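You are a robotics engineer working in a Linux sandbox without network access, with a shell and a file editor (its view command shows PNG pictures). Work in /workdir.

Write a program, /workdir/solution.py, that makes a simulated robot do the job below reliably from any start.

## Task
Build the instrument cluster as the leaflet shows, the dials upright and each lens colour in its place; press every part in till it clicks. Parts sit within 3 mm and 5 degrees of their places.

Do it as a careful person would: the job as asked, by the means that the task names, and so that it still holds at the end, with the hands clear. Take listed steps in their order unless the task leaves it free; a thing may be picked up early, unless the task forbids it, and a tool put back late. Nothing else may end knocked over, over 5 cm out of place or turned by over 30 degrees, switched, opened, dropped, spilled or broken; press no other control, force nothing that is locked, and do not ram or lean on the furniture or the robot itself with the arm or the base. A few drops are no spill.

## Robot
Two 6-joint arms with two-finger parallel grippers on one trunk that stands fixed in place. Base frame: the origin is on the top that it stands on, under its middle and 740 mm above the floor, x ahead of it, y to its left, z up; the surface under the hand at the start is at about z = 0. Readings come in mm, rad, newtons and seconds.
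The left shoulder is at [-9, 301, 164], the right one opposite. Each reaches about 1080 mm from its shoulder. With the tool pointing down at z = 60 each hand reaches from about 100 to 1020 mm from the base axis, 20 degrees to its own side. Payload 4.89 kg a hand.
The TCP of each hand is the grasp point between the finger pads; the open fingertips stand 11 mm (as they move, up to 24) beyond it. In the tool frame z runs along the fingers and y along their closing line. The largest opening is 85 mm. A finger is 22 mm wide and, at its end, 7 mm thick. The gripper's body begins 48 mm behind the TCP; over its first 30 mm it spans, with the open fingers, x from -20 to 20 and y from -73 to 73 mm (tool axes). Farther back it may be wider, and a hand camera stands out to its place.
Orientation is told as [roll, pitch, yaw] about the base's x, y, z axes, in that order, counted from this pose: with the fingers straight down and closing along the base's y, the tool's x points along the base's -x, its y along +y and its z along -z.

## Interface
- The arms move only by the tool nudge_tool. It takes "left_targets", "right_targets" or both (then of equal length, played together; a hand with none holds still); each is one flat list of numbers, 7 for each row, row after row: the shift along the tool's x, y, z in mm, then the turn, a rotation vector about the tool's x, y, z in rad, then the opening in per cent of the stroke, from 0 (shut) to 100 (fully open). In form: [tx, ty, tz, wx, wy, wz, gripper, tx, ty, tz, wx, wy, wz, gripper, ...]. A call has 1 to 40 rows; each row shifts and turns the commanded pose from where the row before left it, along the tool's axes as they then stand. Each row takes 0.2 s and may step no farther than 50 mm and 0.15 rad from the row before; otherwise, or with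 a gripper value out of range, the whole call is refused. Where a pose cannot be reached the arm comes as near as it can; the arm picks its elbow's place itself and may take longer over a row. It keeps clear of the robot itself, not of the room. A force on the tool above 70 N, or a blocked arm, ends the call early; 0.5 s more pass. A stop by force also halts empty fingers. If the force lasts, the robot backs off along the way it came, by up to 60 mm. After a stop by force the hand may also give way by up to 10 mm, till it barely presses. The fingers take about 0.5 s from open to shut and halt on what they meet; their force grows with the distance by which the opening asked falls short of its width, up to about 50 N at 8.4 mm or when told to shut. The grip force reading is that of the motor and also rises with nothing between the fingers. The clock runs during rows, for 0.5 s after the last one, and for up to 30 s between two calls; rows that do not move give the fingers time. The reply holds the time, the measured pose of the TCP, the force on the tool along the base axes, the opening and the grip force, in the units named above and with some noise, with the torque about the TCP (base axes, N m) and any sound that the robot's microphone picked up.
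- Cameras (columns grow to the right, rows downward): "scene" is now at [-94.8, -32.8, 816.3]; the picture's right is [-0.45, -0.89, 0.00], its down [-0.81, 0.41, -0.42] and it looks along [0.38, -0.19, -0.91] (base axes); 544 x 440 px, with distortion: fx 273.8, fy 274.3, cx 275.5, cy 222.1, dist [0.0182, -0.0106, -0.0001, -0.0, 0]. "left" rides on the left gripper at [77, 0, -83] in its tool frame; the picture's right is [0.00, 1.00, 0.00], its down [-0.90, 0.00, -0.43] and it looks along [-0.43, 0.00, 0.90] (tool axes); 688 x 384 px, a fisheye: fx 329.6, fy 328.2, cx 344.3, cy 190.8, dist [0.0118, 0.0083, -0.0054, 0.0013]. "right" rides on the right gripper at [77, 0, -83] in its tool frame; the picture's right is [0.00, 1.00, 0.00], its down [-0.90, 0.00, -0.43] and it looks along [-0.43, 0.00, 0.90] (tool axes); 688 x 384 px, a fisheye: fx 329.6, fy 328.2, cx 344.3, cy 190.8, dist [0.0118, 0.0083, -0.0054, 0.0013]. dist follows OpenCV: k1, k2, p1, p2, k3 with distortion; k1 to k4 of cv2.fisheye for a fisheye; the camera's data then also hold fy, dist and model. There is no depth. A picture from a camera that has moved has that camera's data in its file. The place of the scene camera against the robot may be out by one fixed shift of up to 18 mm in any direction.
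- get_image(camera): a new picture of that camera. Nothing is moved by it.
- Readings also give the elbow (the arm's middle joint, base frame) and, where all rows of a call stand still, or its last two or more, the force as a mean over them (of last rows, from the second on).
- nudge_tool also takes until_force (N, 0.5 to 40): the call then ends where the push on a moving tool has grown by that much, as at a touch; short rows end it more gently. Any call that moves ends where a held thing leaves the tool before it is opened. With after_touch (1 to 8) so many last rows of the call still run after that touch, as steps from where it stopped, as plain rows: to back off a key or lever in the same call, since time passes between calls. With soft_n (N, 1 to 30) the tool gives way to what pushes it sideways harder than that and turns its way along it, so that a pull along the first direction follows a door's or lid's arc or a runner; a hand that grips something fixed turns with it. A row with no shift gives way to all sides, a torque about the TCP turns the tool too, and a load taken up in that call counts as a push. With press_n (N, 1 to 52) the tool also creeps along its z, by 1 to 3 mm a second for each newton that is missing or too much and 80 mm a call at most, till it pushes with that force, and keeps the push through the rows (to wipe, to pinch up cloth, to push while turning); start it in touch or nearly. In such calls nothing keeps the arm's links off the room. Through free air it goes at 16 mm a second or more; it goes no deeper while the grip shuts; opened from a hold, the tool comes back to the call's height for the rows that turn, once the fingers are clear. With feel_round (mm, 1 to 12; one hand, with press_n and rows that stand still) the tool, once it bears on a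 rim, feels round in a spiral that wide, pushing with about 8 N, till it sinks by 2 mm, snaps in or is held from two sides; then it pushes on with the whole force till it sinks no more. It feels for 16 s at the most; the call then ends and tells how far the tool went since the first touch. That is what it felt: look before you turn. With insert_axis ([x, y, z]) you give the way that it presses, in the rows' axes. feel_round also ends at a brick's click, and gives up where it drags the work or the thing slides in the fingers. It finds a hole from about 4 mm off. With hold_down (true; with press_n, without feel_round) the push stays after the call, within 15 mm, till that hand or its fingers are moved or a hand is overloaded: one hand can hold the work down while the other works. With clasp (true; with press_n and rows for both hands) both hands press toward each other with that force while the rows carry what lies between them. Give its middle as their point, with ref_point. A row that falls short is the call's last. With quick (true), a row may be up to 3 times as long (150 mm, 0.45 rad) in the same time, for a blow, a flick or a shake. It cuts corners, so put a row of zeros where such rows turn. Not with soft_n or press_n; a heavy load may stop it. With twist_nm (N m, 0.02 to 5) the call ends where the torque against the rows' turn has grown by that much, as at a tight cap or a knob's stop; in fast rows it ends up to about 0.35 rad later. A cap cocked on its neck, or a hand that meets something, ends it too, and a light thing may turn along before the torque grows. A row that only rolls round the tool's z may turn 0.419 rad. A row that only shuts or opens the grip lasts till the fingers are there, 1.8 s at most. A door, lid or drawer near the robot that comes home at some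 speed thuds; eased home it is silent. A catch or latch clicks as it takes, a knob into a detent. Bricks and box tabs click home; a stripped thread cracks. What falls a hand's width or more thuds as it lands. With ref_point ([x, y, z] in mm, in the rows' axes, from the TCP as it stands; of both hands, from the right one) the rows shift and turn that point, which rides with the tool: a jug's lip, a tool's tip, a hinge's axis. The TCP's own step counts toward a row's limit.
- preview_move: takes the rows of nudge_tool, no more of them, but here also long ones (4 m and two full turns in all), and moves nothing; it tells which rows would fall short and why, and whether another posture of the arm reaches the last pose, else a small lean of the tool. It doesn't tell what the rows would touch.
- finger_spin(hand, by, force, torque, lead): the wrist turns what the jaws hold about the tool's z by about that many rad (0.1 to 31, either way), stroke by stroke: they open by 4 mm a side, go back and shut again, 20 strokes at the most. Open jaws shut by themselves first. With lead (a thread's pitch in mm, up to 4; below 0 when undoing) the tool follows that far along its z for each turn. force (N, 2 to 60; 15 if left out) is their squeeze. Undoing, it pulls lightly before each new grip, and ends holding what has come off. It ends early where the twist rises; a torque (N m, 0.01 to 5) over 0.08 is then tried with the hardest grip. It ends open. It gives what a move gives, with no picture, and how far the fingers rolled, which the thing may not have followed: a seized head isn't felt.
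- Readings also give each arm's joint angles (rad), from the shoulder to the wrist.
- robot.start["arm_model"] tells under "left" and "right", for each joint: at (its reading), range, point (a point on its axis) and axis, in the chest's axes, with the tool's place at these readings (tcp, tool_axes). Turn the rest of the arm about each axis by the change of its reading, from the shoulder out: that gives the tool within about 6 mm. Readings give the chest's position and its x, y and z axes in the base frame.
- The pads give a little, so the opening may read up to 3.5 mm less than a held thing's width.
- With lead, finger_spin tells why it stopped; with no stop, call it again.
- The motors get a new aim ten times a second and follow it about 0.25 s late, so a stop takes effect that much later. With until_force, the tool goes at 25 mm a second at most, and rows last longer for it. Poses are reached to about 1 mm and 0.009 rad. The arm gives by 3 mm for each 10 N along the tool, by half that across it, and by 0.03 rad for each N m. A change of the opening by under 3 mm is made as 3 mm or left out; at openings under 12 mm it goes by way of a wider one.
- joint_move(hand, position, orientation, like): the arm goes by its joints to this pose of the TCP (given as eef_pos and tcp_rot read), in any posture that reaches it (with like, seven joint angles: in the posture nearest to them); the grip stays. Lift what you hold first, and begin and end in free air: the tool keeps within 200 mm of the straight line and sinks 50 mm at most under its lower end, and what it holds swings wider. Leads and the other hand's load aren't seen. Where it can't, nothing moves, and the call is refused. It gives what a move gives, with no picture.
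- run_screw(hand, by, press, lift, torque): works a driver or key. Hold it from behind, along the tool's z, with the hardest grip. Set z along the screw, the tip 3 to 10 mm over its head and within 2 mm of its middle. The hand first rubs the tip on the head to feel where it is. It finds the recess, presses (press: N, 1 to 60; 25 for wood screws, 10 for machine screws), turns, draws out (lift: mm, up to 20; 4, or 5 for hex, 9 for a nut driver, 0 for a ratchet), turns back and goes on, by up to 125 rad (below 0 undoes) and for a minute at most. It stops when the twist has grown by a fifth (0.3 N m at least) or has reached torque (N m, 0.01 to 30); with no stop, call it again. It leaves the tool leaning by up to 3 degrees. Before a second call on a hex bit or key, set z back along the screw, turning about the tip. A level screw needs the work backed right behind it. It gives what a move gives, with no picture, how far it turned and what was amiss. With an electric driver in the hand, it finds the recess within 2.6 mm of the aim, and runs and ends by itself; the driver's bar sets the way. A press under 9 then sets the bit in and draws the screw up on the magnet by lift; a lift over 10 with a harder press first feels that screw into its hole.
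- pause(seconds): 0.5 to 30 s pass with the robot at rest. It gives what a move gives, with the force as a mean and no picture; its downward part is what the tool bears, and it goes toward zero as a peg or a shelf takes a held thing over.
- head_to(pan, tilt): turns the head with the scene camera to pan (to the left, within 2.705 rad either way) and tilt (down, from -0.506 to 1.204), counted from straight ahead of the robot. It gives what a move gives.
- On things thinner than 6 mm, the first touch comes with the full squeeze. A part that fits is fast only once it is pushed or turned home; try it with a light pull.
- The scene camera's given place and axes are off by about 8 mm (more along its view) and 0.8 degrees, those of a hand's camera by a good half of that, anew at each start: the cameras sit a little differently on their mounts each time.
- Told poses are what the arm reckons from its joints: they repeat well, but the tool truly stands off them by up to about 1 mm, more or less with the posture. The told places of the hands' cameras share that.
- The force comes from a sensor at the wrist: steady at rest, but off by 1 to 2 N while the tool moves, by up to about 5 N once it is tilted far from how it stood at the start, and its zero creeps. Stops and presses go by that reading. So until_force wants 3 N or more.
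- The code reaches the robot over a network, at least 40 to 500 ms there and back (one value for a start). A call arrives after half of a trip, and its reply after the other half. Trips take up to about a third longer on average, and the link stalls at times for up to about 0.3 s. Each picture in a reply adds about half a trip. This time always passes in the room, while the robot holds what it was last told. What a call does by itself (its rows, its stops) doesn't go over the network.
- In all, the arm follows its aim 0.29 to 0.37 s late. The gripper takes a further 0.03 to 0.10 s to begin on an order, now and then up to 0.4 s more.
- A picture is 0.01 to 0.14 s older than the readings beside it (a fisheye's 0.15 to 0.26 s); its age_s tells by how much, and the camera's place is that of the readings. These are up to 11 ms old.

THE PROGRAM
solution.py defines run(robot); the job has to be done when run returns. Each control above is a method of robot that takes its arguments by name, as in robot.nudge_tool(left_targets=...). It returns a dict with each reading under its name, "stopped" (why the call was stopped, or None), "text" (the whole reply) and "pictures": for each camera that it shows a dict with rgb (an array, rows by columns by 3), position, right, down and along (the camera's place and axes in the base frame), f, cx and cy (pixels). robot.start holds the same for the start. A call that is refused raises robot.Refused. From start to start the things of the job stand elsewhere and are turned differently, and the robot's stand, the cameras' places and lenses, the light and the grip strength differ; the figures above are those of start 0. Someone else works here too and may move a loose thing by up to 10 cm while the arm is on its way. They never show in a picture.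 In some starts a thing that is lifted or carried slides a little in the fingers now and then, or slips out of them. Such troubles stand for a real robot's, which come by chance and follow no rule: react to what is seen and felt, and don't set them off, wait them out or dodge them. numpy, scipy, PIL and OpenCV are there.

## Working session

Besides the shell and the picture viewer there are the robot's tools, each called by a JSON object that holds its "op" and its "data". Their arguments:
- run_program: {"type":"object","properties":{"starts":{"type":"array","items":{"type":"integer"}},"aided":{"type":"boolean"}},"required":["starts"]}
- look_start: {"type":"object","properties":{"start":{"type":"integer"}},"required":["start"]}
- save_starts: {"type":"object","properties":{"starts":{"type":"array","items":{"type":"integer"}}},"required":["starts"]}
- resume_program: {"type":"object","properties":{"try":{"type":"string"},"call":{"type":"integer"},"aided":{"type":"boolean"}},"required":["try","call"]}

Start 0 reads:
clock: 0.0
left_eef_pos: [474.2, 25.6, 292.1]
left_tcp_rot: [0.0, 0.0, 0.002]
left_wrist_force: [0.0, 0.0, 0.0]
left_ft_torque: [0.0, 0.0, 0.0]
left_grip_width: 85.1
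left_finger_force: 0.0
left_joint angles: [0.525, 0.159, 0.0, 1.538, 1.696, 1.571, 0.525]
left_elbow: [114.9, 379.8, 584.0]
right_eef_pos: [386.6, -459.3, 244.2]
right_tcp_rot: [0.0, 0.0, 0.002]
right_wrist_force: [0.0, 0.0, 0.0]
right_ft_torque: [0.0, 0.0, 0.0]
right_grip_width: 85.1
right_finger_force: 0.1
right_joint angles: [-0.541, -0.457, 0.0, 2.18, 1.723, 1.571, -0.541]
right_elbow: [-97.2, -317.8, 545.0]
chest position: [-0.2, -0.1, 164.0]
chest axes: [[1.0, 0.0004, 0.0], [-0.0004, 1.0, 0.0], [0.0, 0.0, 1.0]]
head pan, tilt: [-0.468, 1.133]
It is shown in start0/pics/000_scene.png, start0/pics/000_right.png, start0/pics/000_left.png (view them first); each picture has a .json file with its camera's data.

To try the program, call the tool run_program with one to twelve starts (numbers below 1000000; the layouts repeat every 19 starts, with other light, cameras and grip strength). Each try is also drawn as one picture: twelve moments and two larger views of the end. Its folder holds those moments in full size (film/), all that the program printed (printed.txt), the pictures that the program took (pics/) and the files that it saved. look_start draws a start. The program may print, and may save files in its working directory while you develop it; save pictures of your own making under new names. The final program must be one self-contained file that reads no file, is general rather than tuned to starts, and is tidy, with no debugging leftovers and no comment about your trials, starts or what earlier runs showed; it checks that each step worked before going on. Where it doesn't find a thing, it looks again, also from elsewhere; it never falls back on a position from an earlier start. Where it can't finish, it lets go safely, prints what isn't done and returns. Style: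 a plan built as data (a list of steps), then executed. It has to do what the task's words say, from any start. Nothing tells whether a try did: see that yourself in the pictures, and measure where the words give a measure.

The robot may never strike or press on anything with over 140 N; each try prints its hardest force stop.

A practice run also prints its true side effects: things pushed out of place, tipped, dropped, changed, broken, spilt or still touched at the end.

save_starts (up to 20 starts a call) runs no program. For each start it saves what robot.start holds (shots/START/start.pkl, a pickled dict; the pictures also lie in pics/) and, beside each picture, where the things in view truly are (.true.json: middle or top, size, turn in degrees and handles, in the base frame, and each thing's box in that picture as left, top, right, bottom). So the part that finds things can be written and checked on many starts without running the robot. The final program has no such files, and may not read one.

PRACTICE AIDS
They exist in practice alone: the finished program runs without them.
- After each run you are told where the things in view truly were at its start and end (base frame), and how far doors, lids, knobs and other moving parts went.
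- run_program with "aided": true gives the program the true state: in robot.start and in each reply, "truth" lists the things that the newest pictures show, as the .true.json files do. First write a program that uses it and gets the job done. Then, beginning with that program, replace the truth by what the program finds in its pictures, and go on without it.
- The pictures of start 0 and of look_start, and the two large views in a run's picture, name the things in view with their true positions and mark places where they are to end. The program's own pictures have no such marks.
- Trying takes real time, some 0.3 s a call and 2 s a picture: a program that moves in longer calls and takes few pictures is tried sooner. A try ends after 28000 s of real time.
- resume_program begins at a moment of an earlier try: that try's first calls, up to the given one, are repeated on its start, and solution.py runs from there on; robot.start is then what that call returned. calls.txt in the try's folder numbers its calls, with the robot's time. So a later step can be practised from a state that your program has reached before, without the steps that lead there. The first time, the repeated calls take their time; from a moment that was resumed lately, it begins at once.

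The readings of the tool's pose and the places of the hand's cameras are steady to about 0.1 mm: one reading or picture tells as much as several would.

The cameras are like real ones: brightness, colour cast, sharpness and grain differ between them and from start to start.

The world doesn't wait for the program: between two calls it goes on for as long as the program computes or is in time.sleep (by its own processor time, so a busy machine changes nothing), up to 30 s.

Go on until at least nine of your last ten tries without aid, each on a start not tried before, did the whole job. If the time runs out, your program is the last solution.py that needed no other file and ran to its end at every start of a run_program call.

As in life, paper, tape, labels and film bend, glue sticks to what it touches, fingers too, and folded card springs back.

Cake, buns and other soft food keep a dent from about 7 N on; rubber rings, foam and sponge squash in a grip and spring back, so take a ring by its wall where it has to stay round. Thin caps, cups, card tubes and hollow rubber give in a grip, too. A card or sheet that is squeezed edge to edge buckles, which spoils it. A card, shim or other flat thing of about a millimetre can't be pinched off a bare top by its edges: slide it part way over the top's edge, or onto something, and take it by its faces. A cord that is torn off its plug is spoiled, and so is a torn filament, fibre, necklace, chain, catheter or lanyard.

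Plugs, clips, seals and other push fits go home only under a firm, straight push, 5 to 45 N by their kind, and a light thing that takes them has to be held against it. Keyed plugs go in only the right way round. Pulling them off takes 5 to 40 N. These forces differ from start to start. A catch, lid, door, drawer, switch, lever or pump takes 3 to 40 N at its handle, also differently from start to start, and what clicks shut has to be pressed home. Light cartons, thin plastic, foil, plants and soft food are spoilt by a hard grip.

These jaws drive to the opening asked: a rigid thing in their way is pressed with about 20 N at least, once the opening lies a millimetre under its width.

```bash
cd /workdir; ls -laR . | head -50; cat start0/pics/*.json
```

```text
.:
total 16
drwxr-xr-x  4 agent agent 4096 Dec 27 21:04 .
drwxr-xr-x 22 root  root  4096 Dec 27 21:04 ..
drwxr-xr-x  2 agent agent 4096 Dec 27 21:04 pics
drwxr-xr-x  3 agent agent 4096 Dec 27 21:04 start0

./pics:
total 8
drwxr-xr-x 2 agent agent 4096 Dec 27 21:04 .
drwxr-xr-x 4 agent agent 4096 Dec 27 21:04 ..

./start0:
total 12
drwxr-xr-x 3 agent agent 4096 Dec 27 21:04 .
drwxr-xr-x 4 agent agent 4096 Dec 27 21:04 ..
drwxr-xr-x 2 agent agent 4096 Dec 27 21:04 pics

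./start0/pics:
total 1184
drwxr-xr-x 2 agent agent   4096 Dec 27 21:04 .
drwxr-xr-x 3 agent agent   4096 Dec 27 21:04 ..
-rw-r--r-- 1 agent agent    267 Jan  1  1970 000_left.json
-rw-r--r-- 1 agent agent 436954 Jan  1  1970 000_left.png
-rw-r--r-- 1 agent agent    268 Jan  1  1970 000_right.json
-rw-r--r-- 1 agent agent 387659 Jan  1  1970 000_right.png
-rw-r--r-- 1 agent agent    272 Jan  1  1970 000_scene.json
-rw-r--r-- 1 agent agent 361798 Jan  1  1970 000_scene.png
{"position": [396.7, 26.0, 375.9], "right": [-0.0013, 1.0, 0.0009], "down": [0.9027, 0.0008, 0.4302], "along": [0.4302, 0.0013, -0.9027], "f": 329.6, "cx": 344.3, "cy": 190.8, "fy": 328.2, "dist": [0.0118, 0.0083, -0.0054, 0.0013], "model": "fisheye", "age_s": 0.198}{"position": [308.6, -460.7, 326.7], "right": [-0.0015, 1.0, 0.0003], "down": [0.9023, 0.0012, 0.4311], "along": [0.4311, 0.001, -0.9023], "f": 329.6, "cx": 344.3, "cy": 190.8, "fy": 328.2, "dist": [0.0118, 0.0083, -0.0054, 0.0013], "model": "fisheye", "age_s": 0.232}{"position": [-94.8, -32.8, 816.3], "right": [-0.4498, -0.8931, 0.0], "down": [-0.8087, 0.4073, -0.4244], "along": [0.379, -0.1909, -0.9055], "f": 273.8, "cx": 275.5, "cy": 222.1, "fy": 274.3, "dist": [0.0182, -0.0106, -0.0001, -0.0, 0], "model": "radial", "age_s": 0.035}
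```

View /workdir/start0/pics/000_scene.png

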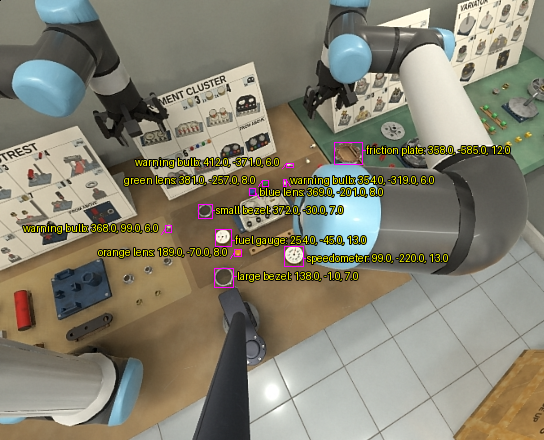

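View /workdir/start0/pics/000_right.png

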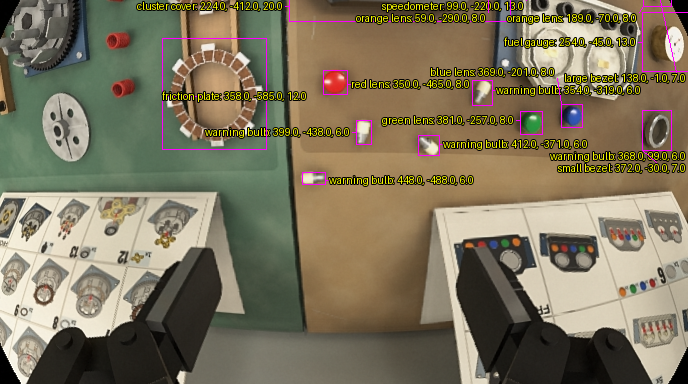

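View /workdir/start0/pics/000_left.png

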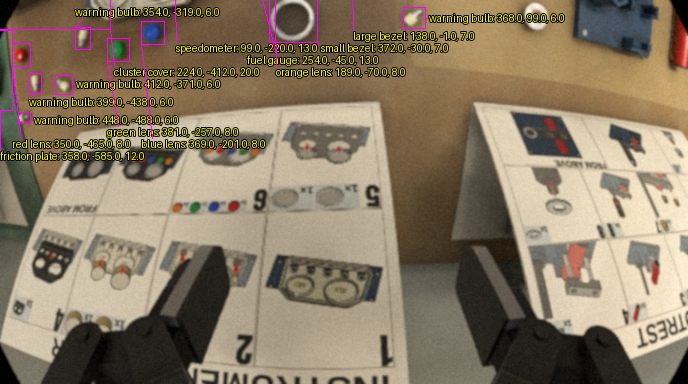

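{"op": "save_starts", "data": {"starts": [0,1,2,3,4,5,6,7,8,9,10,11,12,13,14,15,16,17,18]}}

```text
shots/0: start.pkl, pics/000_scene.true.json, pics/000_right.true.json, pics/000_left.true.json
shots/1: start.pkl, pics/000_scene.true.json, pics/000_right.true.json, pics/000_left.true.json
shots/2: start.pkl, pics/000_scene.true.json, pics/000_right.true.json, pics/000_left.true.json
shots/3: start.pkl, pics/000_scene.true.json, pics/000_right.true.json, pics/000_left.true.json
shots/4: start.pkl, pics/000_scene.true.json, pics/000_right.true.json, pics/000_left.true.json
shots/5: start.pkl, pics/000_scene.true.json, pics/000_right.true.json, pics/000_left.true.json
shots/6: start.pkl, pics/000_scene.true.json, pics/000_right.true.json, pics/000_left.true.json
shots/7: start.pkl, pics/000_scene.true.json, pics/000_right.true.json, pics/000_left.true.json
shots/8: start.pkl, pics/000_scene.true.json, pics/000_right.true.json, pics/000_left.true.json
shots/9: start.pkl, pics/000_scene.true.json, pics/000_right.true.json, pics/000_left.true.json
shots/10: start.pkl, pics/000_scene.true.json, pics/000_right.true.json, pics/000_left.true.json
shots/11: start.pkl, pics/000_scene.true.json, pics/000_right.true.json, pics/000_left.true.json
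shots/12: start.pkl, pics/000_scene.true.json, pics/000_right.true.json, pics/000_left.true.json
shots/13: start.pkl, pics/000_scene.true.json, pics/000_right.true.json, pics/000_left.true.json
shots/14: start.pkl, pics/000_scene.true.json, pics/000_right.true.json, pics/000_left.true.json
shots/15: start.pkl, pics/000_scene.true.json, pics/000_right.true.json, pics/000_left.true.json
shots/16: start.pkl, pics/000_scene.true.json, pics/000_right.true.json, pics/000_left.true.json
shots/17: start.pkl, pics/000_scene.true.json, pics/000_right.true.json, pics/000_left.true.json
shots/18: start.pkl, pics/000_scene.true.json, pics/000_right.true.json, pics/000_left.true.json
```

{"op": "look_start", "data": {"start": 1}}

```text
clock: 0.0
left_eef_pos: [473.7, -31.4, 261.2]
left_tcp_rot: [0.0, 0.002, 0.002]
left_wrist_force: [0.0, 0.0, 0.0]
left_ft_torque: [0.0, 0.0, 0.0]
left_grip_width: 85.2
left_finger_force: 0.0
left_joint angles: [0.607, 0.267, 0.0, 1.485, 1.751, 1.569, 0.609]
left_elbow: [148.2, 349.9, 573.9]
right_eef_pos: [206.8, -926.3, 270.0]
right_tcp_rot: [0.0, 0.0, 0.0]
right_wrist_force: [0.0, 0.0, 0.0]
right_ft_torque: [0.0, 0.0, 0.0]
right_grip_width: 85.2
right_finger_force: 0.0
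right_joint angles: [-1.546, 0.059, 0.0, 1.707, 1.766, 1.571, -1.546]
right_elbow: [67.7, -445.1, 587.9]
chest position: [0.0, -0.1, 164.0]
chest axes: [[1.0, 0.0004, 0.0], [-0.0004, 1.0, 0.0], [0.0, 0.0, 1.0]]
head pan, tilt: [-0.614, 1.072]
pictures: runs/002_start1/pics/000_scene.png, runs/002_start1/pics/000_right.png, runs/002_start1/pics/000_left.png
```

```bash
cd /workdir; ls shots/0 shots/0/pics; cat shots/0/pics/000_scene.true.json; echo; cat shots/0/pics/000_right.true.json; echo;  python3 -c "
import pickle
d=pickle.load(open('shots/0/start.pkl','rb'))
for k,v in d.items():
    if k!='pictures': print(k,repr(v)[:2500])
for k,v in d['pictures'].items(): print(k,{a:(b if a!='rgb' else b.shape) for a,b in v.items()})
"; nproc; free -g; python3 -V; pip list 2>/dev/null
```

```text
shots/0:
pics
start.pkl

shots/0/pics:
000_left.json
000_left.png
000_left.true.json
000_right.json
000_right.png
000_right.true.json
000_scene.json
000_scene.png
000_scene.true.json
{"time_s": 0.0, "things": [{"name": "warning bulb", "centre": [368.0, 99.0, 6.0], "size": [12.0, 12.0, 24.0], "yaw": -45.0, "tilt": 90, "foot_top_z": [0.0, 12.0], "box": [165, 225, 171, 232]}, {"name": "warning bulb", "centre": [354.0, -319.0, 6.0], "size": [12.0, 12.0, 24.0], "yaw": 156.0, "tilt": 90, "foot_top_z": [0.0, 12.0], "box": [283, 179, 286, 186]}, {"name": "warning bulb", "centre": [412.0, -371.0, 6.0], "size": [12.0, 12.0, 24.0], "yaw": 52.0, "tilt": 90, "foot_top_z": [0.0, 12.0], "box": [286, 163, 293, 167]}, {"name": "warning bulb", "centre": [448.0, -488.0, 6.0], "size": [12.0, 12.0, 24.0], "yaw": -88.0, "tilt": 90, "foot_top_z": [0.0, 12.0]}, {"name": "warning bulb", "centre": [399.0, -438.0, 6.0], "size": [12.0, 12.0, 24.0], "yaw": 173.0, "tilt": 90, "foot_top_z": [0.0, 12.0]}, {"name": "speedometer",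 "centre": [99.0, -220.0, 13.0], "size": [55.0, 59.0, 26.0], "yaw": 104.0, "tilt": 0, "foot_top_z": [0.0, 26.0], "box": [284, 246, 303, 266]}, {"name": "fuel gauge", "centre": [254.0, -45.0, 13.0], "size": [45.0, 49.0, 26.0], "yaw": -24.0, "tilt": 0, "foot_top_z": [0.0, 26.0], "box": [215, 229, 231, 246]}, {"name": "cluster cover", "centre": [224.0, -412.0, 20.0], "size": [168.0, 106.0, 40.0], "yaw": -90.0, "tilt": 0, "foot_top_z": [0.0, 40.0]}, {"name": "large bezel", "centre": [138.0, -1.0, 7.0], "size": [58.0, 58.0, 14.0], "yaw": -162.0, "tilt": 0, "foot_top_z": [0.0, 14.0], "box": [214, 268, 233, 287]}, {"name": "small bezel", "centre": [372.0, -30.0, 7.0], "size": [48.0, 48.0, 14.0], "yaw": -131.0, "tilt": 0, "foot_top_z": [0.0, 14.0], "box": [198, 204, 212, 218]}, {"name": "orange lens", "centre": [189.0, -70.0, 8.0], "size": [22.0, 22.0, 16.0], "yaw": 28.0, "tilt": 0, "foot_top_z": [0.0, 16.0], "box": [234, 249, 241, 256]}, {"name": "green lens", "centre": [381.0, -257.0, 8.0], "size": [22.0, 22.0, 16.0], "yaw": -155.0, "tilt": 0, "foot_top_z": [0.0, 16.0], "box": [262, 180, 268, 186]}, {"name": "blue lens", "centre": [369.0, -201.0, 8.0], "size": [22.0, 22.0, 16.0], "yaw": 49.0, "tilt": 0, "foot_top_z": [0.0, 16.0], "box": [249, 188, 255, 195]}, {"name": "red lens", "centre": [350.0, -465.0, 8.0], "size": [22.0, 22.0, 16.0], "yaw": 76.0, "tilt": 0, "foot_top_z": [0.0, 16.0]}, {"name": "orange lens", "centre": [59.0, -290.0, 8.0], "size": [22.0, 22.0, 16.0], "yaw": -147.0, "tilt": 0, "foot_top_z": [0.0, 16.0]}, {"name": "friction plate", "centre": [358.0, -585.0, 12.0], "size": [103.0, 103.0, 3.0], "yaw": -90.0, "tilt": 0, "foot_top_z": [10.0, 13.0], "box": [334, 142, 362, 164]}]}
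{"time_s": 0.0, "things": [{"name": "warning bulb", "centre": [368.0, 99.0, 6.0], "size": [12.0, 12.0, 24.0], "yaw": -45.0, "tilt": 90, "foot_top_z": [0.0, 12.0], "box": [692, 127, 704, 143]}, {"name": "warning bulb", "centre": [354.0, -319.0, 6.0], "size": [12.0, 12.0, 24.0], "yaw": 156.0, "tilt": 90, "foot_top_z": [0.0, 12.0], "box": [472, 80, 492, 105]}, {"name": "warning bulb", "centre": [412.0, -371.0, 6.0], "size": [12.0, 12.0, 24.0], "yaw": 52.0, "tilt": 90, "foot_top_z": [0.0, 12.0], "box": [418, 135, 439, 155]}, {"name": "warning bulb", "centre": [448.0, -488.0, 6.0], "size": [12.0, 12.0, 24.0], "yaw": -88.0, "tilt": 90, "foot_top_z": [0.0, 12.0], "box": [302, 172, 325, 184]}, {"name": "warning bulb", "centre": [399.0, -438.0, 6.0], "size": [12.0, 12.0, 24.0], "yaw": 173.0, "tilt": 90, "foot_top_z": [0.0, 12.0], "box": [356, 120, 371, 144]}, {"name": "speedometer", "centre": [99.0, -220.0, 13.0], "size": [55.0, 59.0, 26.0], "yaw": 104.0, "tilt": 0, "foot_top_z": [0.0, 26.0], "box": [530, -141, 599, -79]}, {"name": "fuel gauge", "centre": [254.0, -45.0, 13.0], "size": [45.0, 49.0, 26.0], "yaw": -24.0, "tilt": 0, "foot_top_z": [0.0, 26.0], "box": [642, 12, 691, 71]}, {"name": "cluster cover", "centre": [224.0, -412.0, 20.0], "size": [168.0, 106.0, 40.0], "yaw": -90.0, "tilt": 0, "foot_top_z": [0.0, 40.0], "box": [289, -106, 510, 21]}, {"name": "large bezel", "centre": [138.0, -1.0, 7.0], "size": [58.0, 58.0, 14.0], "yaw": -162.0, "tilt": 0, "foot_top_z": [0.0, 14.0], "box": [659, -57, 693, -4]}, {"name": "small bezel", "centre": [372.0, -30.0, 7.0], "size": [48.0, 48.0, 14.0], "yaw": -131.0, "tilt": 0, "foot_top_z": [0.0, 14.0], "box": [642, 110, 671, 150]}, {"name": "orange lens", "centre": [189.0, -70.0, 8.0], "size": [22.0, 22.0, 16.0], "yaw": 28.0, "tilt": 0,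 "foot_top_z": [0.0, 16.0], "box": [643, -27, 671, 6]}, {"name": "green lens", "centre": [381.0, -257.0, 8.0], "size": [22.0, 22.0, 16.0], "yaw": -155.0, "tilt": 0, "foot_top_z": [0.0, 16.0], "box": [520, 111, 542, 134]}, {"name": "blue lens", "centre": [369.0, -201.0, 8.0], "size": [22.0, 22.0, 16.0], "yaw": 49.0, "tilt": 0, "foot_top_z": [0.0, 16.0], "box": [561, 104, 582, 127]}, {"name": "red lens", "centre": [350.0, -465.0, 8.0], "size": [22.0, 22.0, 16.0], "yaw": 76.0, "tilt": 0, "foot_top_z": [0.0, 16.0], "box": [323, 70, 347, 94]}, {"name": "orange lens", "centre": [59.0, -290.0, 8.0], "size": [22.0, 22.0, 16.0], "yaw": -147.0, "tilt": 0, "foot_top_z": [0.0, 16.0], "box": [492, -171, 523, -150]}, {"name": "friction plate", "centre": [358.0, -585.0, 12.0], "size": [103.0, 103.0, 3.0], "yaw": -90.0, "tilt": 0, "foot_top_z": [10.0, 13.0], "box": [162, 38, 266, 149]}]}
stopped None
text 'clock: 0.0\nleft_eef_pos: [474.2, 25.6, 292.1]\nleft_tcp_rot: [0.0, 0.0, 0.002]\nleft_wrist_force: [0.0, 0.0, 0.0]\nleft_ft_torque: [0.0, 0.0, 0.0]\nleft_grip_width: 85.1\nleft_finger_force: 0.0\nleft_joint angles: [0.525, 0.159, 0.0, 1.538, 1.696, 1.571, 0.525]\nleft_elbow: [114.9, 379.8, 584.0]\nright_eef_pos: [386.6, -459.3, 244.2]\nright_tcp_rot: [0.0, 0.0, 0.002]\nright_wrist_force: [0.0, 0.0, 0.0]\nright_ft_torque: [0.0, 0.0, 0.0]\nright_grip_width: 85.1\nright_finger_force: 0.1\nright_joint angles: [-0.541, -0.457, 0.0, 2.18, 1.723, 1.571, -0.541]\nright_elbow: [-97.2, -317.8, 545.0]\nchest position: [-0.2, -0.1, 164.0]\nchest axes: [[1.0, 0.0004, 0.0], [-0.0004, 1.0, 0.0], [0.0, 0.0, 1.0]]\nhead pan, tilt: [-0.468, 1.133]'
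clock 0.0
left_eef_pos [474.2, 25.6, 292.1]
left_tcp_rot [0.0, 0.0, 0.002]
left_wrist_force [0.0, 0.0, 0.0]
left_ft_torque [0.0, 0.0, 0.0]
left_grip_width 85.1
left_finger_force 0.0
left_joint angles [0.525, 0.159, 0.0, 1.538, 1.696, 1.571, 0.525]
left_elbow [114.9, 379.8, 584.0]
right_eef_pos [386.6, -459.3, 244.2]
right_tcp_rot [0.0, 0.0, 0.002]
right_wrist_force [0.0, 0.0, 0.0]
right_ft_torque [0.0, 0.0, 0.0]
right_grip_width 85.1
right_finger_force 0.1
right_joint angles [-0.541, -0.457, 0.0, 2.18, 1.723, 1.571, -0.541]
right_elbow [-97.2, -317.8, 545.0]
chest position [-0.2, -0.1, 164.0]
chest axes [[1.0, 0.0004, 0.0], [-0.0004, 1.0, 0.0], [0.0, 0.0, 1.0]]
head pan, tilt [-0.468, 1.133]
arm_model {'left': {'at': [0.52447, 0.15882, 0.0, 1.53833, 1.69663, 1.57115, 0.52517], 'range': [[-2.96706, 2.96706], [-1.65806, 1.95477], [0.0, 0.0], [0.03491, 2.86234], [-1.15192, 4.76475], [-2.96706, 2.96706], [-3.05433, 3.05433]], 'point': [[60.0, 420.0, 0.0], [-9.1, 300.6, 0.0], [-9.1, 300.6, 0.0], [114.7, 380.3, 419.7], [451.3, 185.5, 370.3], [387.7, 75.6, 370.3], [474.2, 25.6, 270.2]], 'axis': [[0.0, 0.0, -1.0], [0.5008, 0.8656, 0.0], [0.0, 0.0, 0.0], [0.5008, 0.8656, 0.0], [-0.5008, -0.8656, 0.0], [0.8656, -0.5008, -0.0006], [0.0004, -0.0005, 1.0]], 'slides': [False, False, False, False, False, False, False], 'tcp': [474.1, 25.7, 128.2], 'tool_axes': [[-1.0, -0.0007, 0.0004], [-0.0007, 1.0, 0.0005], [-0.0004, 0.0005, -1.0]]}, 'right': {'at': [-0.54018, -0.45675, 0.0, 2.17904, 1.72264, 1.57045, -0.54105], 'range': [[-2.96706, 2.96706], [-1.65806, 1.95477], [0.0, 0.0], [0.03491, 2.86234], [-1.15192, 4.76475], [-2.96706, 2.96706], [-3.05433, 3.05433]], 'point': [[60.0, -420.0, 0.0], [131.0, -301.7, 0.0], [131.0, -301.7, 0.0], [-97.1, -317.6, 381.5], [235.2, -516.9, 322.3], [300.5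, -408.0, 322.3], [386.3, -459.4, 222.3]], 'axis': [[0.0, 0.0, 1.0], [0.5144, 0.8576, 0.0], [0.0, 0.0, 0.0], [0.5144, 0.8576, 0.0], [-0.5144, -0.8576, 0.0], [-0.8576, 0.5144, -0.0003], [0.0004, 0.0001, -1.0]], 'slides': [False, False, False, False, False, False, False], 'tcp': [386.4, -459.4, 80.3], 'tool_axes': [[-1.0, -0.0009, -0.0004], [-0.0009, 1.0, 0.0001], [0.0004, 0.0001, -1.0]]}}
scene {'position': array([-94.8, -32.8, 816.3]), 'right': array([-0.4498, -0.8931,  0.    ]), 'down': array([-0.8087,  0.4073, -0.4244]), 'along': array([ 0.379 , -0.1909, -0.9055]), 'f': 273.8, 'cx': 275.5, 'cy': 222.1, 'fy': 274.3, 'dist': array([ 0.0182, -0.0106, -0.0001, -0.    ,  0.    ]), 'model': 'radial', 'age_s': 0.035, 'rgb': (440, 544, 3)}
right {'position': array([ 308.6, -460.7,  326.7]), 'right': array([-1.5e-03,  1.0e+00,  3.0e-04]), 'down': array([0.9023, 0.0012, 0.4311]), 'along': array([ 0.4311,  0.001 , -0.9023]), 'f': 329.6, 'cx': 344.3, 'cy': 190.8, 'fy': 328.2, 'dist': array([ 0.0118,  0.0083, -0.0054,  0.0013]), 'model': 'fisheye', 'age_s': 0.232, 'rgb': (384, 688, 3)}
left {'position': array([396.7,  26. , 375.9]), 'right': array([-1.3e-03,  1.0e+00,  9.0e-04]), 'down': array([9.027e-01, 8.000e-04, 4.302e-01]), 'along': array([ 0.4302,  0.0013, -0.9027]), 'f': 329.6, 'cx': 344.3, 'cy': 190.8, 'fy': 328.2, 'dist': array([ 0.0118,  0.0083, -0.0054,  0.0013]), 'model': 'fisheye', 'age_s': 0.198, 'rgb': (384, 688, 3)}
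2
               total        used        free      shared  buff/cache   available
Mem:               3           0           3           0           0           3
Swap:              0           0           0
Python 3.13.15
```

View /workdir/runs/002_start1/pics/000_scene.png

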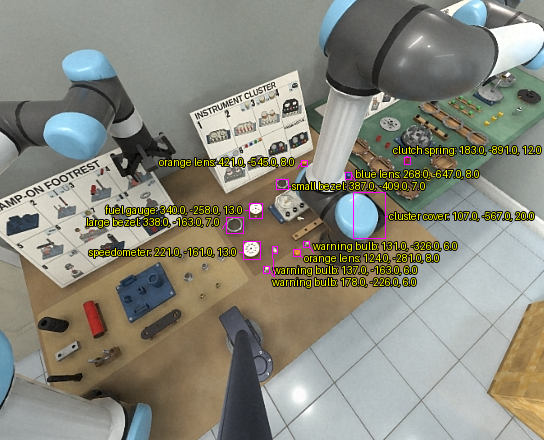

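```bash
cd /workdir; python3 -c "
import json,pickle
for s in range(19):
    d=pickle.load(open(f'shots/{s}/start.pkl','rb'))
    t=json.load(open(f'shots/{s}/pics/000_scene.true.json'))
    print('==',s,d['left_eef_pos'],d['right_eef_pos'],d['head pan, tilt'],d['pictures']['scene']['position'], d['arm_model']['left']['point'][0], d['arm_model']['right']['point'][0], d['chest position'])
    print('   '+'; '.join('%s %d,%d,%d y%d t%d'%(x['name'],*x['centre'],x['yaw'],x['tilt']) for x in t['things']))
"
python3 -c "
import cv2,numpy as np,pickle
ims=[pickle.load(open(f'/workdir/shots/{s}/start.pkl','rb'))['pictures']['scene']['rgb'] for s in range(19)]
ims.append(ims[0]*0)
for k in range(2):
    m=np.vstack([np.hstack(ims[k*9+r*3:k*9+r*3+3]) for r in range(3)])
    cv2.imwrite(f'/workdir/pics/m{k}.png',m[...,::-1])
print(cv2.__version__)
"
```

```text
== 0 [474.2, 25.6, 292.1] [386.6, -459.3, 244.2] [-0.468, 1.133] [-94.8 -32.8 816.3] [60.0, 420.0, 0.0] [60.0, -420.0, 0.0] [-0.2, -0.1, 164.0]
   warning bulb 368,99,6 y-45 t90; warning bulb 354,-319,6 y156 t90; warning bulb 412,-371,6 y52 t90; warning bulb 448,-488,6 y-88 t90; warning bulb 399,-438,6 y173 t90; speedometer 99,-220,13 y104 t0; fuel gauge 254,-45,13 y-24 t0; cluster cover 224,-412,20 y-90 t0; large bezel 138,-1,7 y-162 t0; small bezel 372,-30,7 y-131 t0; orange lens 189,-70,8 y28 t0; green lens 381,-257,8 y-155 t0; blue lens 369,-201,8 y49 t0; red lens 350,-465,8 y76 t0; orange lens 59,-290,8 y-147 t0; friction plate 358,-585,12 y-90 t0
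== 1 [473.7, -31.4, 261.2] [206.8, -926.3, 270.0] [-0.614, 1.072] [-95.6 -45.5 821. ] [60.0, 420.0, 0.0] [60.0, -420.0, 0.0] [0.0, -0.1, 164.0]
   warning bulb 372,-549,6 y87 t90; warning bulb 137,-163,6 y-65 t90; warning bulb 178,-226,6 y170 t90; warning bulb 222,-374,6 y46 t90; warning bulb 131,-326,6 y-70 t90; speedometer 221,-161,13 y-116 t0; fuel gauge 340,-258,13 y54 t0; cluster cover 107,-567,20 y175 t0; large bezel 338,-163,7 y163 t0; small bezel 387,-409,7 y-114 t0; orange lens 124,-281,8 y-69 t0; green lens 345,-588,8 y-179 t0; blue lens 268,-647,8 y17 t0; red lens 397,-659,8 y10 t0; orange lens 421,-545,8 y-163 t0; clutch spring 183,-891,12 y-90 t0
== 2 [474.5, 10.5, 267.2] [489.1, -451.6, 330.1] [-0.401, 0.948] [-77.6 -35.  831.4] [60.0, 420.0, 0.0] [60.0, -420.0, 0.0] [-0.1, 0.1, 163.9]
   warning bulb 472,-354,6 y105 t90; warning bulb 422,-107,6 y116 t90; warning bulb 420,-185,6 y-116 t90; warning bulb 398,-23,6 y162 t90; warning bulb 279,-321,6 y104 t90; speedometer 197,-91,13 y-88 t0; fuel gauge 492,24,13 y-100 t0; cluster cover 252,-460,20 y123 t0; large bezel 250,8,7 y-43 t0; small bezel 324,-96,7 y-130 t0; orange lens 423,-241,8 y-146 t0; green lens 477,-296,8 y73 t0; blue lens 157,-214,8 y38 t0; red lens 508,-504,8 y154 t0; orange lens 435,-403,8 y-113 t0; footrest nut 313,85,7 y-90 t0
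== 3 [474.5, -21.3, 275.9] [374.6, -576.1, 344.4] [-0.422, 1.086] [-89.4 -31.8 819.8] [60.0, 420.0, 0.0] [60.0, -420.0, 0.0] [-0.0, 0.1, 164.0]
   warning bulb 271,-221,6 y-144 t90; warning bulb 182,-126,6 y10 t90; warning bulb 313,-121,6 y28 t90; warning bulb 272,-266,6 y-171 t90; warning bulb 431,-140,6 y-6 t90; speedometer 230,47,13 y-71 t0; fuel gauge 413,-64,13 y-79 t0; cluster cover 226,-470,20 y-154 t0; large bezel 326,-24,7 y-86 t0; small bezel 135,-208,7 y133 t0; orange lens 430,-207,8 y115 t0; green lens 384,-414,8 y-32 t0; blue lens 123,-290,8 y-139 t0; red lens 450,-256,8 y45 t0; orange lens 470,-380,8 y124 t0; footrest nut 313,85,7 y-90 t0
== 4 [474.9, -1.3, 250.3] [446.4, -662.7, 353.6] [-0.443, 1.107] [-91.9 -32.4 818.3] [60.0, 420.0, 0.0] [60.0, -420.0, 0.0] [-0.0, 0.1, 163.9]
   warning bulb 472,-341,6 y-93 t90; warning bulb 439,-194,6 y142 t90; warning bulb 105,-231,6 y-17 t90; warning bulb 155,-270,6 y-141 t90; warning bulb 187,-108,6 y96 t90; speedometer 226,12,13 y-152 t0; fuel gauge 316,4,13 y137 t0; cluster cover 296,-454,20 y-98 t0; large bezel 440,-70,7 y114 t0; small bezel 98,-169,7 y-138 t0; orange lens 319,-70,8 y-90 t0; green lens 166,-514,8 y-13 t0; blue lens 255,-332,8 y113 t0; red lens 455,-271,8 y-29 t0; orange lens 447,-436,8 y-110 t0; footrest nut 313,85,7 y-90 t0
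== 5 [474.4, -14.4, 250.4] [312.0, -784.3, 334.2] [-0.585, 0.937] [-84.7 -49.9 832.3] [60.0, 420.0, 0.0] [60.0, -420.0, 0.0] [0.1, -0.0, 164.2]
   warning bulb 414,-70,6 y108 t90; warning bulb 200,-293,6 y103 t90; warning bulb 244,-69,6 y-20 t90; warning bulb 427,-136,6 y33 t90; warning bulb 195,-477,6 y-141 t90; speedometer 221,-164,13 y-164 t0; fuel gauge 257,-268,13 y158 t0; cluster cover 282,-522,20 y-92 t0; large bezel 345,-162,7 y82 t0; small bezel 426,-242,7 y54 t0; orange lens 284,-170,8 y-77 t0; green lens 379,-434,8 y-113 t0; blue lens 155,-308,8 y48 t0; red lens 497,-506,8 y18 t0; orange lens 434,-432,8 y-36 t0; footrest nut 313,35,7 y-90 t0
== 6 [386.5, -30.9, 350.1] [175.0, -816.1, 297.5] [-0.787, 1.073] [-104.6  -55.7  820.8] [60.0, 420.0, 0.0] [60.0, -420.0, 0.0] [-0.2, -0.1, 164.1]
   warning bulb 319,-131,6 y-156 t90; warning bulb 416,-217,6 y112 t90; warning bulb 189,-337,6 y-8 t90; warning bulb 256,-336,6 y-100 t90; warning bulb 339,-565,6 y-85 t90; speedometer 128,-114,13 y83 t0; fuel gauge 468,-259,13 y-172 t0; cluster cover 218,-553,20 y-45 t0; large bezel 449,-355,7 y160 t0; small bezel 320,-189,7 y13 t0; orange lens 455,-525,8 y30 t0; green lens 396,-529,8 y12 t0; blue lens 463,-572,8 y-109 t0; red lens 138,-309,8 y129 t0; orange lens 420,-613,8 y-105 t0; lifter plate 138,-846,13 y-90 t0
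== 7 [559.3, -42.8, 307.6] [304.4, -776.9, 338.9] [-0.487, 1.133] [-95.5 -34.1 816.3] [60.0, 420.0, 0.0] [60.0, -420.0, 0.0] [-0.0, -0.1, 163.9]
   warning bulb 254,-77,6 y-51 t90; warning bulb 257,-347,6 y150 t90; warning bulb 307,-102,6 y29 t90; warning bulb 169,-329,6 y-93 t90; warning bulb 195,-386,6 y-102 t90; speedometer 125,-21,13 y-143 t0; fuel gauge 444,-109,13 y-24 t0; cluster cover 280,-462,20 y-91 t0; large bezel 118,-232,7 y-43 t0; small bezel 432,-221,7 y-81 t0; orange lens 442,-425,8 y-49 t0; green lens 153,-384,8 y-134 t0; blue lens 461,-301,8 y42 t0; red lens 272,-220,8 y-39 t0; orange lens 429,-375,8 y27 t0; leaflet 608,-210,133 y-92 t0
== 8 [385.5, -50.9, 317.6] [320.6, -760.9, 353.5] [-0.497, 1.145] [-96.9 -34.2 815.4] [60.0, 420.0, 0.0] [60.0, -420.0, 0.0] [0.1, -0.1, 164.0]
   warning bulb 132,-281,6 y-135 t90; warning bulb 450,-268,6 y-133 t90; warning bulb 250,-333,6 y77 t90; warning bulb 329,-65,6 y-62 t90; warning bulb 179,-308,6 y164 t90; speedometer 210,-85,13 y-179 t0; fuel gauge 440,12,13 y13 t0; cluster cover 211,-461,20 y-125 t0; large bezel 110,-19,7 y40 t0; small bezel 414,-86,7 y152 t0; orange lens 153,-223,8 y-123 t0; green lens 443,-379,8 y109 t0; blue lens 252,-229,8 y-13 t0; red lens 383,-494,8 y-39 t0; orange lens 422,-437,8 y14 t0; clutch spring 337,-741,12 y-90 t0
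== 9 [386.0, -43.7, 325.9] [653.5, -281.9, 272.2] [-0.447, 1.075] [-89.4 -33.8 820.6] [60.0, 420.0, 0.0] [60.0, -420.0, 0.0] [-0.0, -0.1, 164.0]
   warning bulb 185,-194,6 y46 t90; warning bulb 400,0,6 y134 t90; warning bulb 188,-339,6 y37 t90; warning bulb 76,-274,6 y81 t90; warning bulb 149,13,6 y3 t90; speedometer 266,-82,13 y173 t0; fuel gauge 229,63,13 y-147 t0; cluster cover 231,-456,20 y18 t0; large bezel 466,-149,7 y25 t0; small bezel 163,-130,7 y-9 t0; orange lens 480,-387,8 y8 t0; green lens 263,-348,8 y-143 t0; blue lens 433,-216,8 y-178 t0; red lens 442,-261,8 y-61 t0; orange lens 379,-96,8 y19 t0; leaflet 625,-283,133 y-92 t0
== 10 [560.6, -29.7, 310.8] [296.4, -770.7, 244.3] [-0.389, 1.012] [-82.3 -31.9 825.7] [60.0, 420.0, 0.0] [60.0, -420.0, 0.0] [-0.0, -0.1, 164.3]
   warning bulb 223,-116,6 y9 t90; warning bulb 167,-381,6 y-146 t90; warning bulb 137,-262,6 y-123 t90; warning bulb 338,-433,6 y74 t90; warning bulb 454,-268,6 y-67 t90; speedometer 75,-157,13 y-16 t0; fuel gauge 407,26,13 y37 t0; cluster cover 217,-497,20 y-7 t0; large bezel 405,-76,7 y-32 t0; small bezel 462,-182,7 y20 t0; orange lens 439,-322,8 y-83 t0; green lens 157,-335,8 y144 t0; blue lens 390,-449,8 y49 t0; red lens 382,-511,8 y33 t0; orange lens 261,-347,8 y-31 t0; clutch spring 285,-741,12 y-90 t0
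== 11 [557.9, 57.5, 307.0] [549.3, -489.0, 311.5] [-0.485, 1.124] [-94.7 -34.5 817.1] [60.0, 420.0, 0.0] [60.0, -420.0, 0.0] [-0.1, -0.1, 164.1]
   warning bulb 471,-220,6 y-57 t90; warning bulb 292,40,6 y74 t90; warning bulb 194,-18,6 y161 t90; warning bulb 136,7,6 y-112 t90; warning bulb 487,-329,6 y-162 t90; speedometer 121,-102,13 y123 t0; fuel gauge 431,-44,13 y-157 t0; cluster cover 281,-453,20 y172 t0; large bezel 264,-66,7 y-70 t0; small bezel 418,-154,7 y-31 t0; orange lens 294,-130,8 y91 t0; green lens 441,-321,8 y-67 t0; blue lens 262,-193,8 y179 t0; red lens 271,-310,8 y-90 t0; orange lens 410,-447,8 y-55 t0; leaflet 622,-305,133 y-89 t0
== 12 [470.9, -64.2, 253.1] [472.5, -623.5, 246.5] [-0.501, 1.143] [-96.9 -34.5 815.6] [60.0, 420.0, 0.0] [60.0, -420.0, 0.0] [-0.0, -0.0, 164.1]
   warning bulb 418,-280,6 y51 t90; warning bulb 367,-298,6 y165 t90; warning bulb 310,-22,6 y-65 t90; warning bulb 206,-249,6 y-153 t90; warning bulb 429,-94,6 y19 t90; speedometer 106,25,13 y146 t0; fuel gauge 67,-290,13 y-77 t0; cluster cover 223,-416,20 y-92 t0; large bezel 243,-47,7 y-73 t0; small bezel 376,107,7 y109 t0; orange lens 418,-51,8 y-120 t0; green lens 365,-198,8 y-30 t0; blue lens 341,-372,8 y-98 t0; red lens 235,-303,8 y-91 t0; orange lens 379,-415,8 y-42 t0; leaflet 580,-223,133 y-89 t0
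== 13 [469.1, -73.1, 272.0] [474.2, -619.6, 247.2] [-0.33, 1.124] [-90.2 -23.8 816.9] [60.0, 420.0, 0.0] [60.0, -420.0, 0.0] [-0.1, 0.1, 163.8]
   warning bulb 158,-248,6 y8 t90; warning bulb 403,-330,6 y174 t90; warning bulb 460,-362,6 y39 t90; warning bulb 173,-388,6 y174 t90; warning bulb 252,-516,6 y109 t90; speedometer 338,-58,13 y-179 t0; fuel gauge 227,-69,13 y25 t0; cluster cover 337,-470,20 y-87 t0; large bezel 433,-128,7 y111 t0; small bezel 470,23,7 y119 t0; orange lens 61,-251,8 y86 t0; green lens 103,-319,8 y137 t0; blue lens 452,-299,8 y103 t0; red lens 434,-245,8 y75 t0; orange lens 439,-413,8 y-31 t0; friction plate 408,-635,12 y-90 t0
== 14 [559.9, -35.6, 302.9] [445.2, -558.1, 264.1] [-0.36, 1.15] [-93.3 -25.  815.1] [60.0, 420.0, 0.0] [60.0, -420.0, 0.0] [-0.1, 0.1, 163.9]
   warning bulb 338,-291,6 y86 t90; warning bulb 20,-297,6 y7 t90; warning bulb 254,85,6 y-130 t90; warning bulb 415,-272,6 y-161 t90; warning bulb 403,-329,6 y-47 t90; speedometer 148,-5,13 y151 t0; fuel gauge 386,-92,13 y-26 t0; cluster cover 232,-393,20 y-113 t0; large bezel 89,-257,7 y-106 t0; small bezel 50,86,7 y93 t0; orange lens 349,-358,8 y-42 t0; green lens 434,-232,8 y106 t0; blue lens 371,-201,8 y137 t0; red lens 408,-418,8 y-20 t0; orange lens 438,-483,8 y120 t0; friction plate 358,-585,12 y-90 t0
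== 15 [473.7, -20.2, 246.4] [480.7, -599.8, 316.3] [-0.693, 1.098] [-101.3  -48.8  818.9] [60.0, 420.0, 0.0] [60.0, -420.0, 0.0] [-0.0, 0.0, 164.1]
   warning bulb 276,25,6 y151 t90; warning bulb 246,-165,6 y-135 t90; warning bulb 271,-323,6 y146 t90; warning bulb 94,-166,6 y93 t90; warning bulb 386,-379,6 y78 t90; speedometer 268,-48,13 y-168 t0; fuel gauge 71,-97,13 y-84 t0; cluster cover 254,-467,20 y-6 t0; large bezel 386,-102,7 y-1 t0; small bezel 399,-9,7 y150 t0; orange lens 169,-122,8 y50 t0; green lens 140,-295,8 y-8 t0; blue lens 180,-232,8 y67 t0; red lens 453,-384,8 y-158 t0; orange lens 436,-163,8 y127 t0; footrest nut 313,85,7 y-90 t0
== 16 [552.7, -97.9, 257.8] [295.7, -768.0, 347.5] [-0.393, 1.108] [-90.4 -28.9 818.1] [60.0, 420.0, 0.0] [60.0, -420.0, 0.0] [-0.1, -0.0, 164.1]
   warning bulb 413,-350,6 y-143 t90; warning bulb 458,-346,6 y162 t90; warning bulb 517,-506,6 y152 t90; warning bulb 80,-115,6 y49 t90; warning bulb 271,-127,6 y96 t90; speedometer 198,-108,13 y121 t0; fuel gauge 321,-76,13 y1 t0; cluster cover 267,-466,20 y-93 t0; large bezel 457,-182,7 y-170 t0; small bezel 285,13,7 y-24 t0; orange lens 442,-399,8 y-74 t0; green lens 260,-310,8 y-52 t0; blue lens 473,-247,8 y35 t0; red lens 403,-468,8 y-59 t0; orange lens 133,-290,8 y-104 t0; leaflet 623,-254,133 y-91 t0
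== 17 [465.1, -92.5, 322.9] [502.9, -604.0, 300.6] [-0.36, 1.115] [-90.1 -26.3 817.6] [60.0, 420.0, 0.0] [60.0, -420.0, 0.0] [-0.0, -0.1, 164.0]
   warning bulb 276,-70,6 y-12 t90; warning bulb 139,-161,6 y-117 t90; warning bulb 307,27,6 y-145 t90; warning bulb 493,-475,6 y-42 t90; warning bulb 122,-205,6 y-71 t90; speedometer 433,83,13 y41 t0; fuel gauge 226,6,13 y168 t0; cluster cover 280,-425,20 y-90 t0; large bezel 250,99,7 y179 t0; small bezel 48,-104,7 y166 t0; orange lens 475,-351,8 y-34 t0; green lens 427,-237,8 y-107 t0; blue lens 372,-362,8 y-11 t0; red lens 77,-288,8 y-164 t0; orange lens 463,-173,8 y47 t0; leaflet 616,-207,133 y-92 t0
== 18 [474.3, -18.2, 274.1] [515.4, -599.6, 258.8] [-0.454, 1.124] [-93.7 -32.4 817. ] [60.0, 420.0, 0.0] [60.0, -420.0, 0.0] [-0.2, -0.0, 164.1]
   warning bulb 392,-17,6 y147 t90; warning bulb 373,-407,6 y-28 t90; warning bulb 412,-284,6 y7 t90; warning bulb 168,-22,6 y71 t90; warning bulb 416,-375,6 y143 t90; speedometer 279,-55,13 y-135 t0; fuel gauge 152,-171,13 y14 t0; cluster cover 248,-465,20 y-85 t0; large bezel 165,-316,7 y94 t0; small bezel 431,-106,7 y-17 t0; orange lens 454,-489,8 y-156 t0; green lens 434,-220,8 y157 t0; blue lens 112,-250,8 y88 t0; red lens 484,-381,8 y-130 t0; orange lens 463,-286,8 y-5 t0; friction plate 408,-635,12 y-90 t0
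4.12.0
```

View /workdir/pics/m0.png

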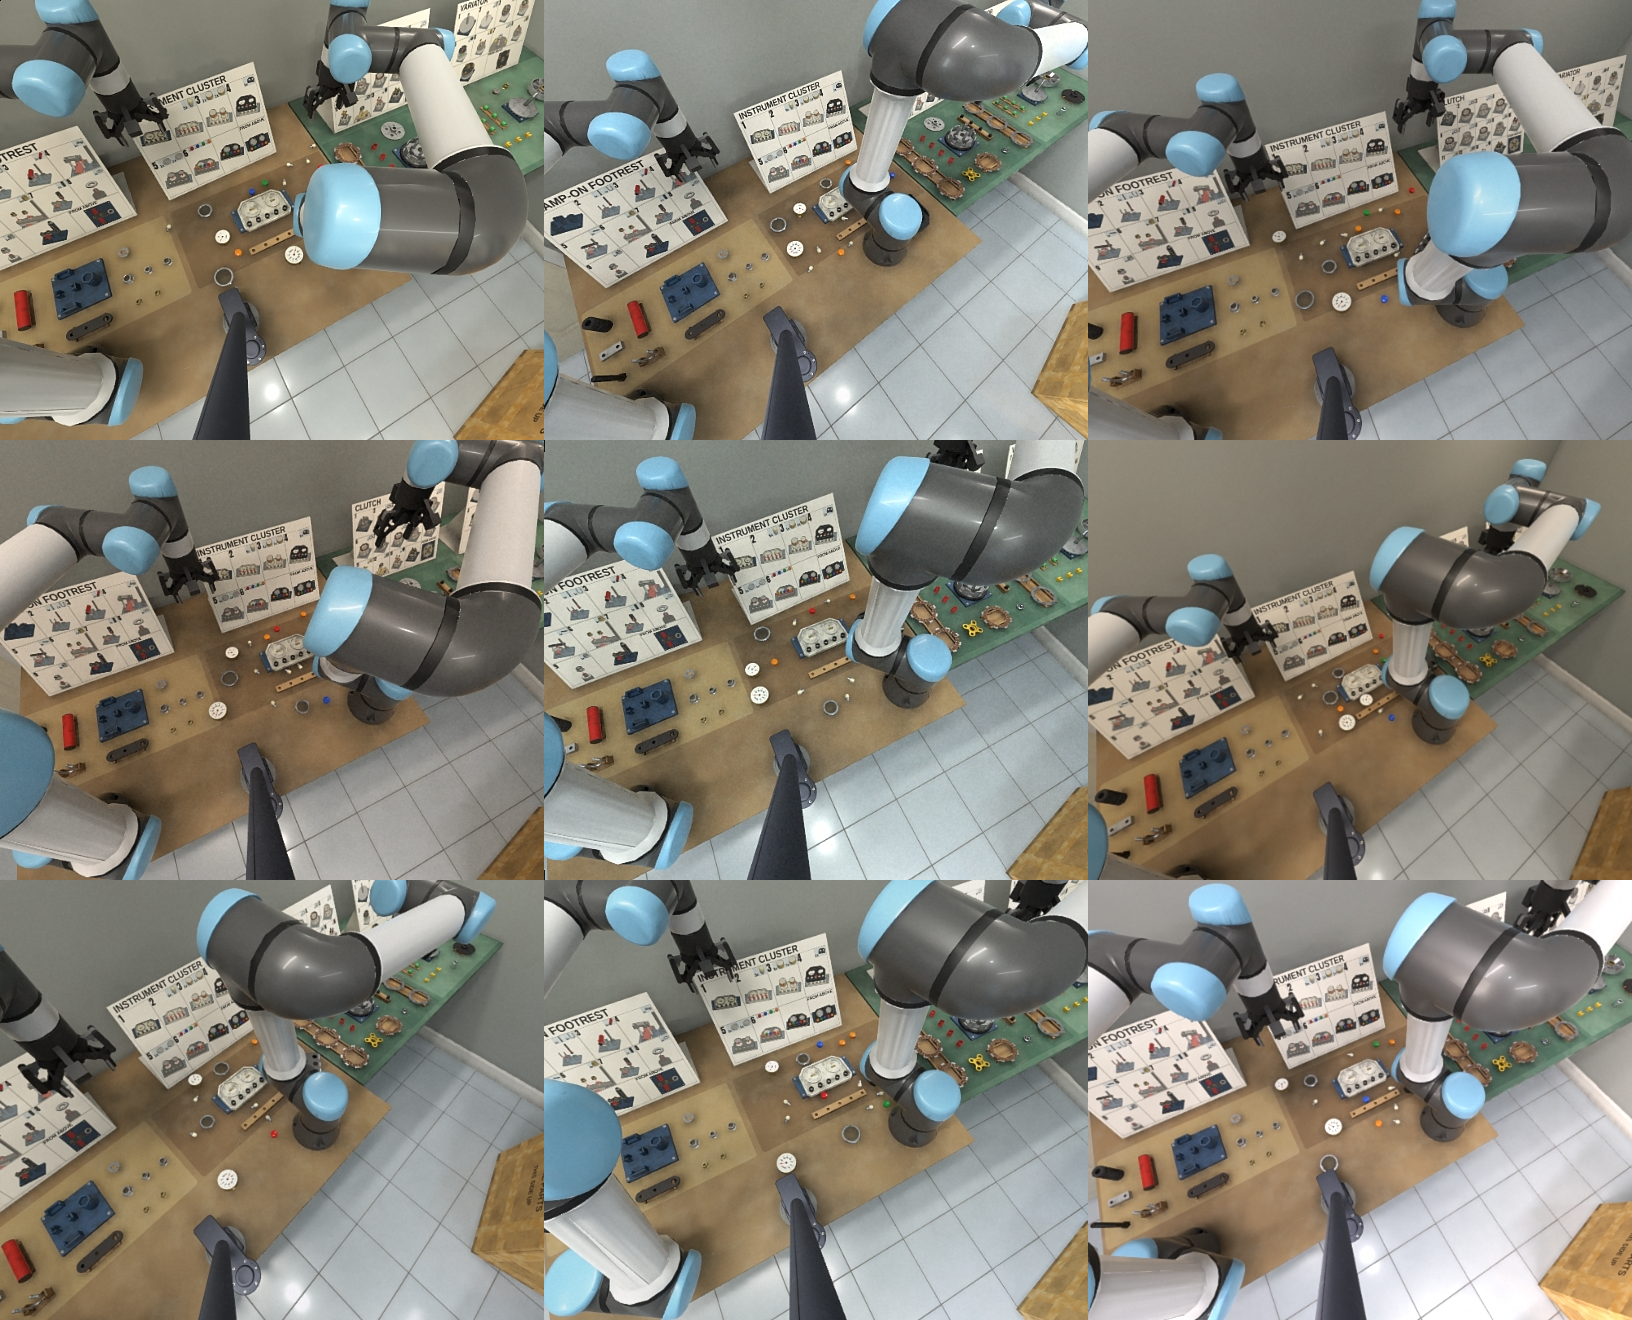

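```bash
mkdir -p /workdir/dev && cd /workdir && cat > dev/base0.py <<'EOF'
import numpy as np, cv2, json, os, pickle
from scipy.spatial.transform import Rotation as Rot
R0=np.diag([-1.,1,-1])
def rpy(r,p,y): return Rot.from_euler('xyz',[r,p,y]).as_matrix()@R0
class H:
    def __init__(s,robot): s.r=robot; s.last=robot.start; s.g={'left':100,'right':100}
    def pose(s,h): return np.array(s.last[h+'_eef_pos']), rpy(*s.last[h+'_tcp_rot'])
    def rows(s,h,p,R,g=None,step=40,astep=0.12):
        p0,Ra=s.pose(h); p=np.array(p,float)
        rv=Rot.from_matrix(Ra.T@R).as_rotvec()
        n=int(max(1,np.ceil(np.linalg.norm(p-p0)/step),np.ceil(np.linalg.norm(rv)/astep)))
        out=[]
        if g is not None: s.g[h]=g
        for i in range(n):
            Rc=Ra@Rot.from_rotvec(rv*i/n).as_matrix()
            out+=list(Rc.T@(p-p0)/n)+list(rv/n)+[s.g[h]]
        return [float(x) for x in out]
    def go(s,h,p,R,g=None,step=40,astep=0.12,**kw):
        s.last=s.r.nudge_tool(**{h+'_targets':s.rows(h,p,R,g,step,astep)},**kw)
        print(h,'want',np.round(p,1),'got',s.last[h+'_eef_pos'],s.last[h+'_tcp_rot'],'F',s.last[h+'_wrist_force'],'w',s.last[h+'_grip_width'],'t',s.last['clock'],s.last['stopped'],list(s.last.get('pictures',{})))
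        return s.last
    def pic(s,c):
        r=s.r.get_image(camera=c); return r
EOF
cat dev/base0.py - > solution.py <<'EOF'
def run(robot):
    h=H(robot)
    print(os.getcwd(), os.listdir('.'))
    r=h.go('left',[400,150,330],rpy(0,0,0))
    print(r['text'])
    h.go('right',[420,-220,330],rpy(0,0,0))
    r=h.pic('right'); print(r['text'], r.keys())
    h.go('right',[470,-220,230],rpy(0,-0.6,0))
    h.pic('right')
    for y in (-330,-220,-110):
      for (x,z) in ((500,240),(460,130)):
        h.go('right',[x,y,z],rpy(0,-0.6,0))
        h.pic('right')
    h.go('right',[400,-220,200],rpy(0,0,0))
    h.go('right',[330,-220,200],rpy(0,0.44,0))
    h.pic('right')
    h.go('right',[330,-220,100],rpy(0,0.44,0))
    h.pic('right')
    h.go('right',[330,-220,100],rpy(0,0,0))
    h.pic('right')
    h.pic('scene')
EOF
```

```text
(no output)
```

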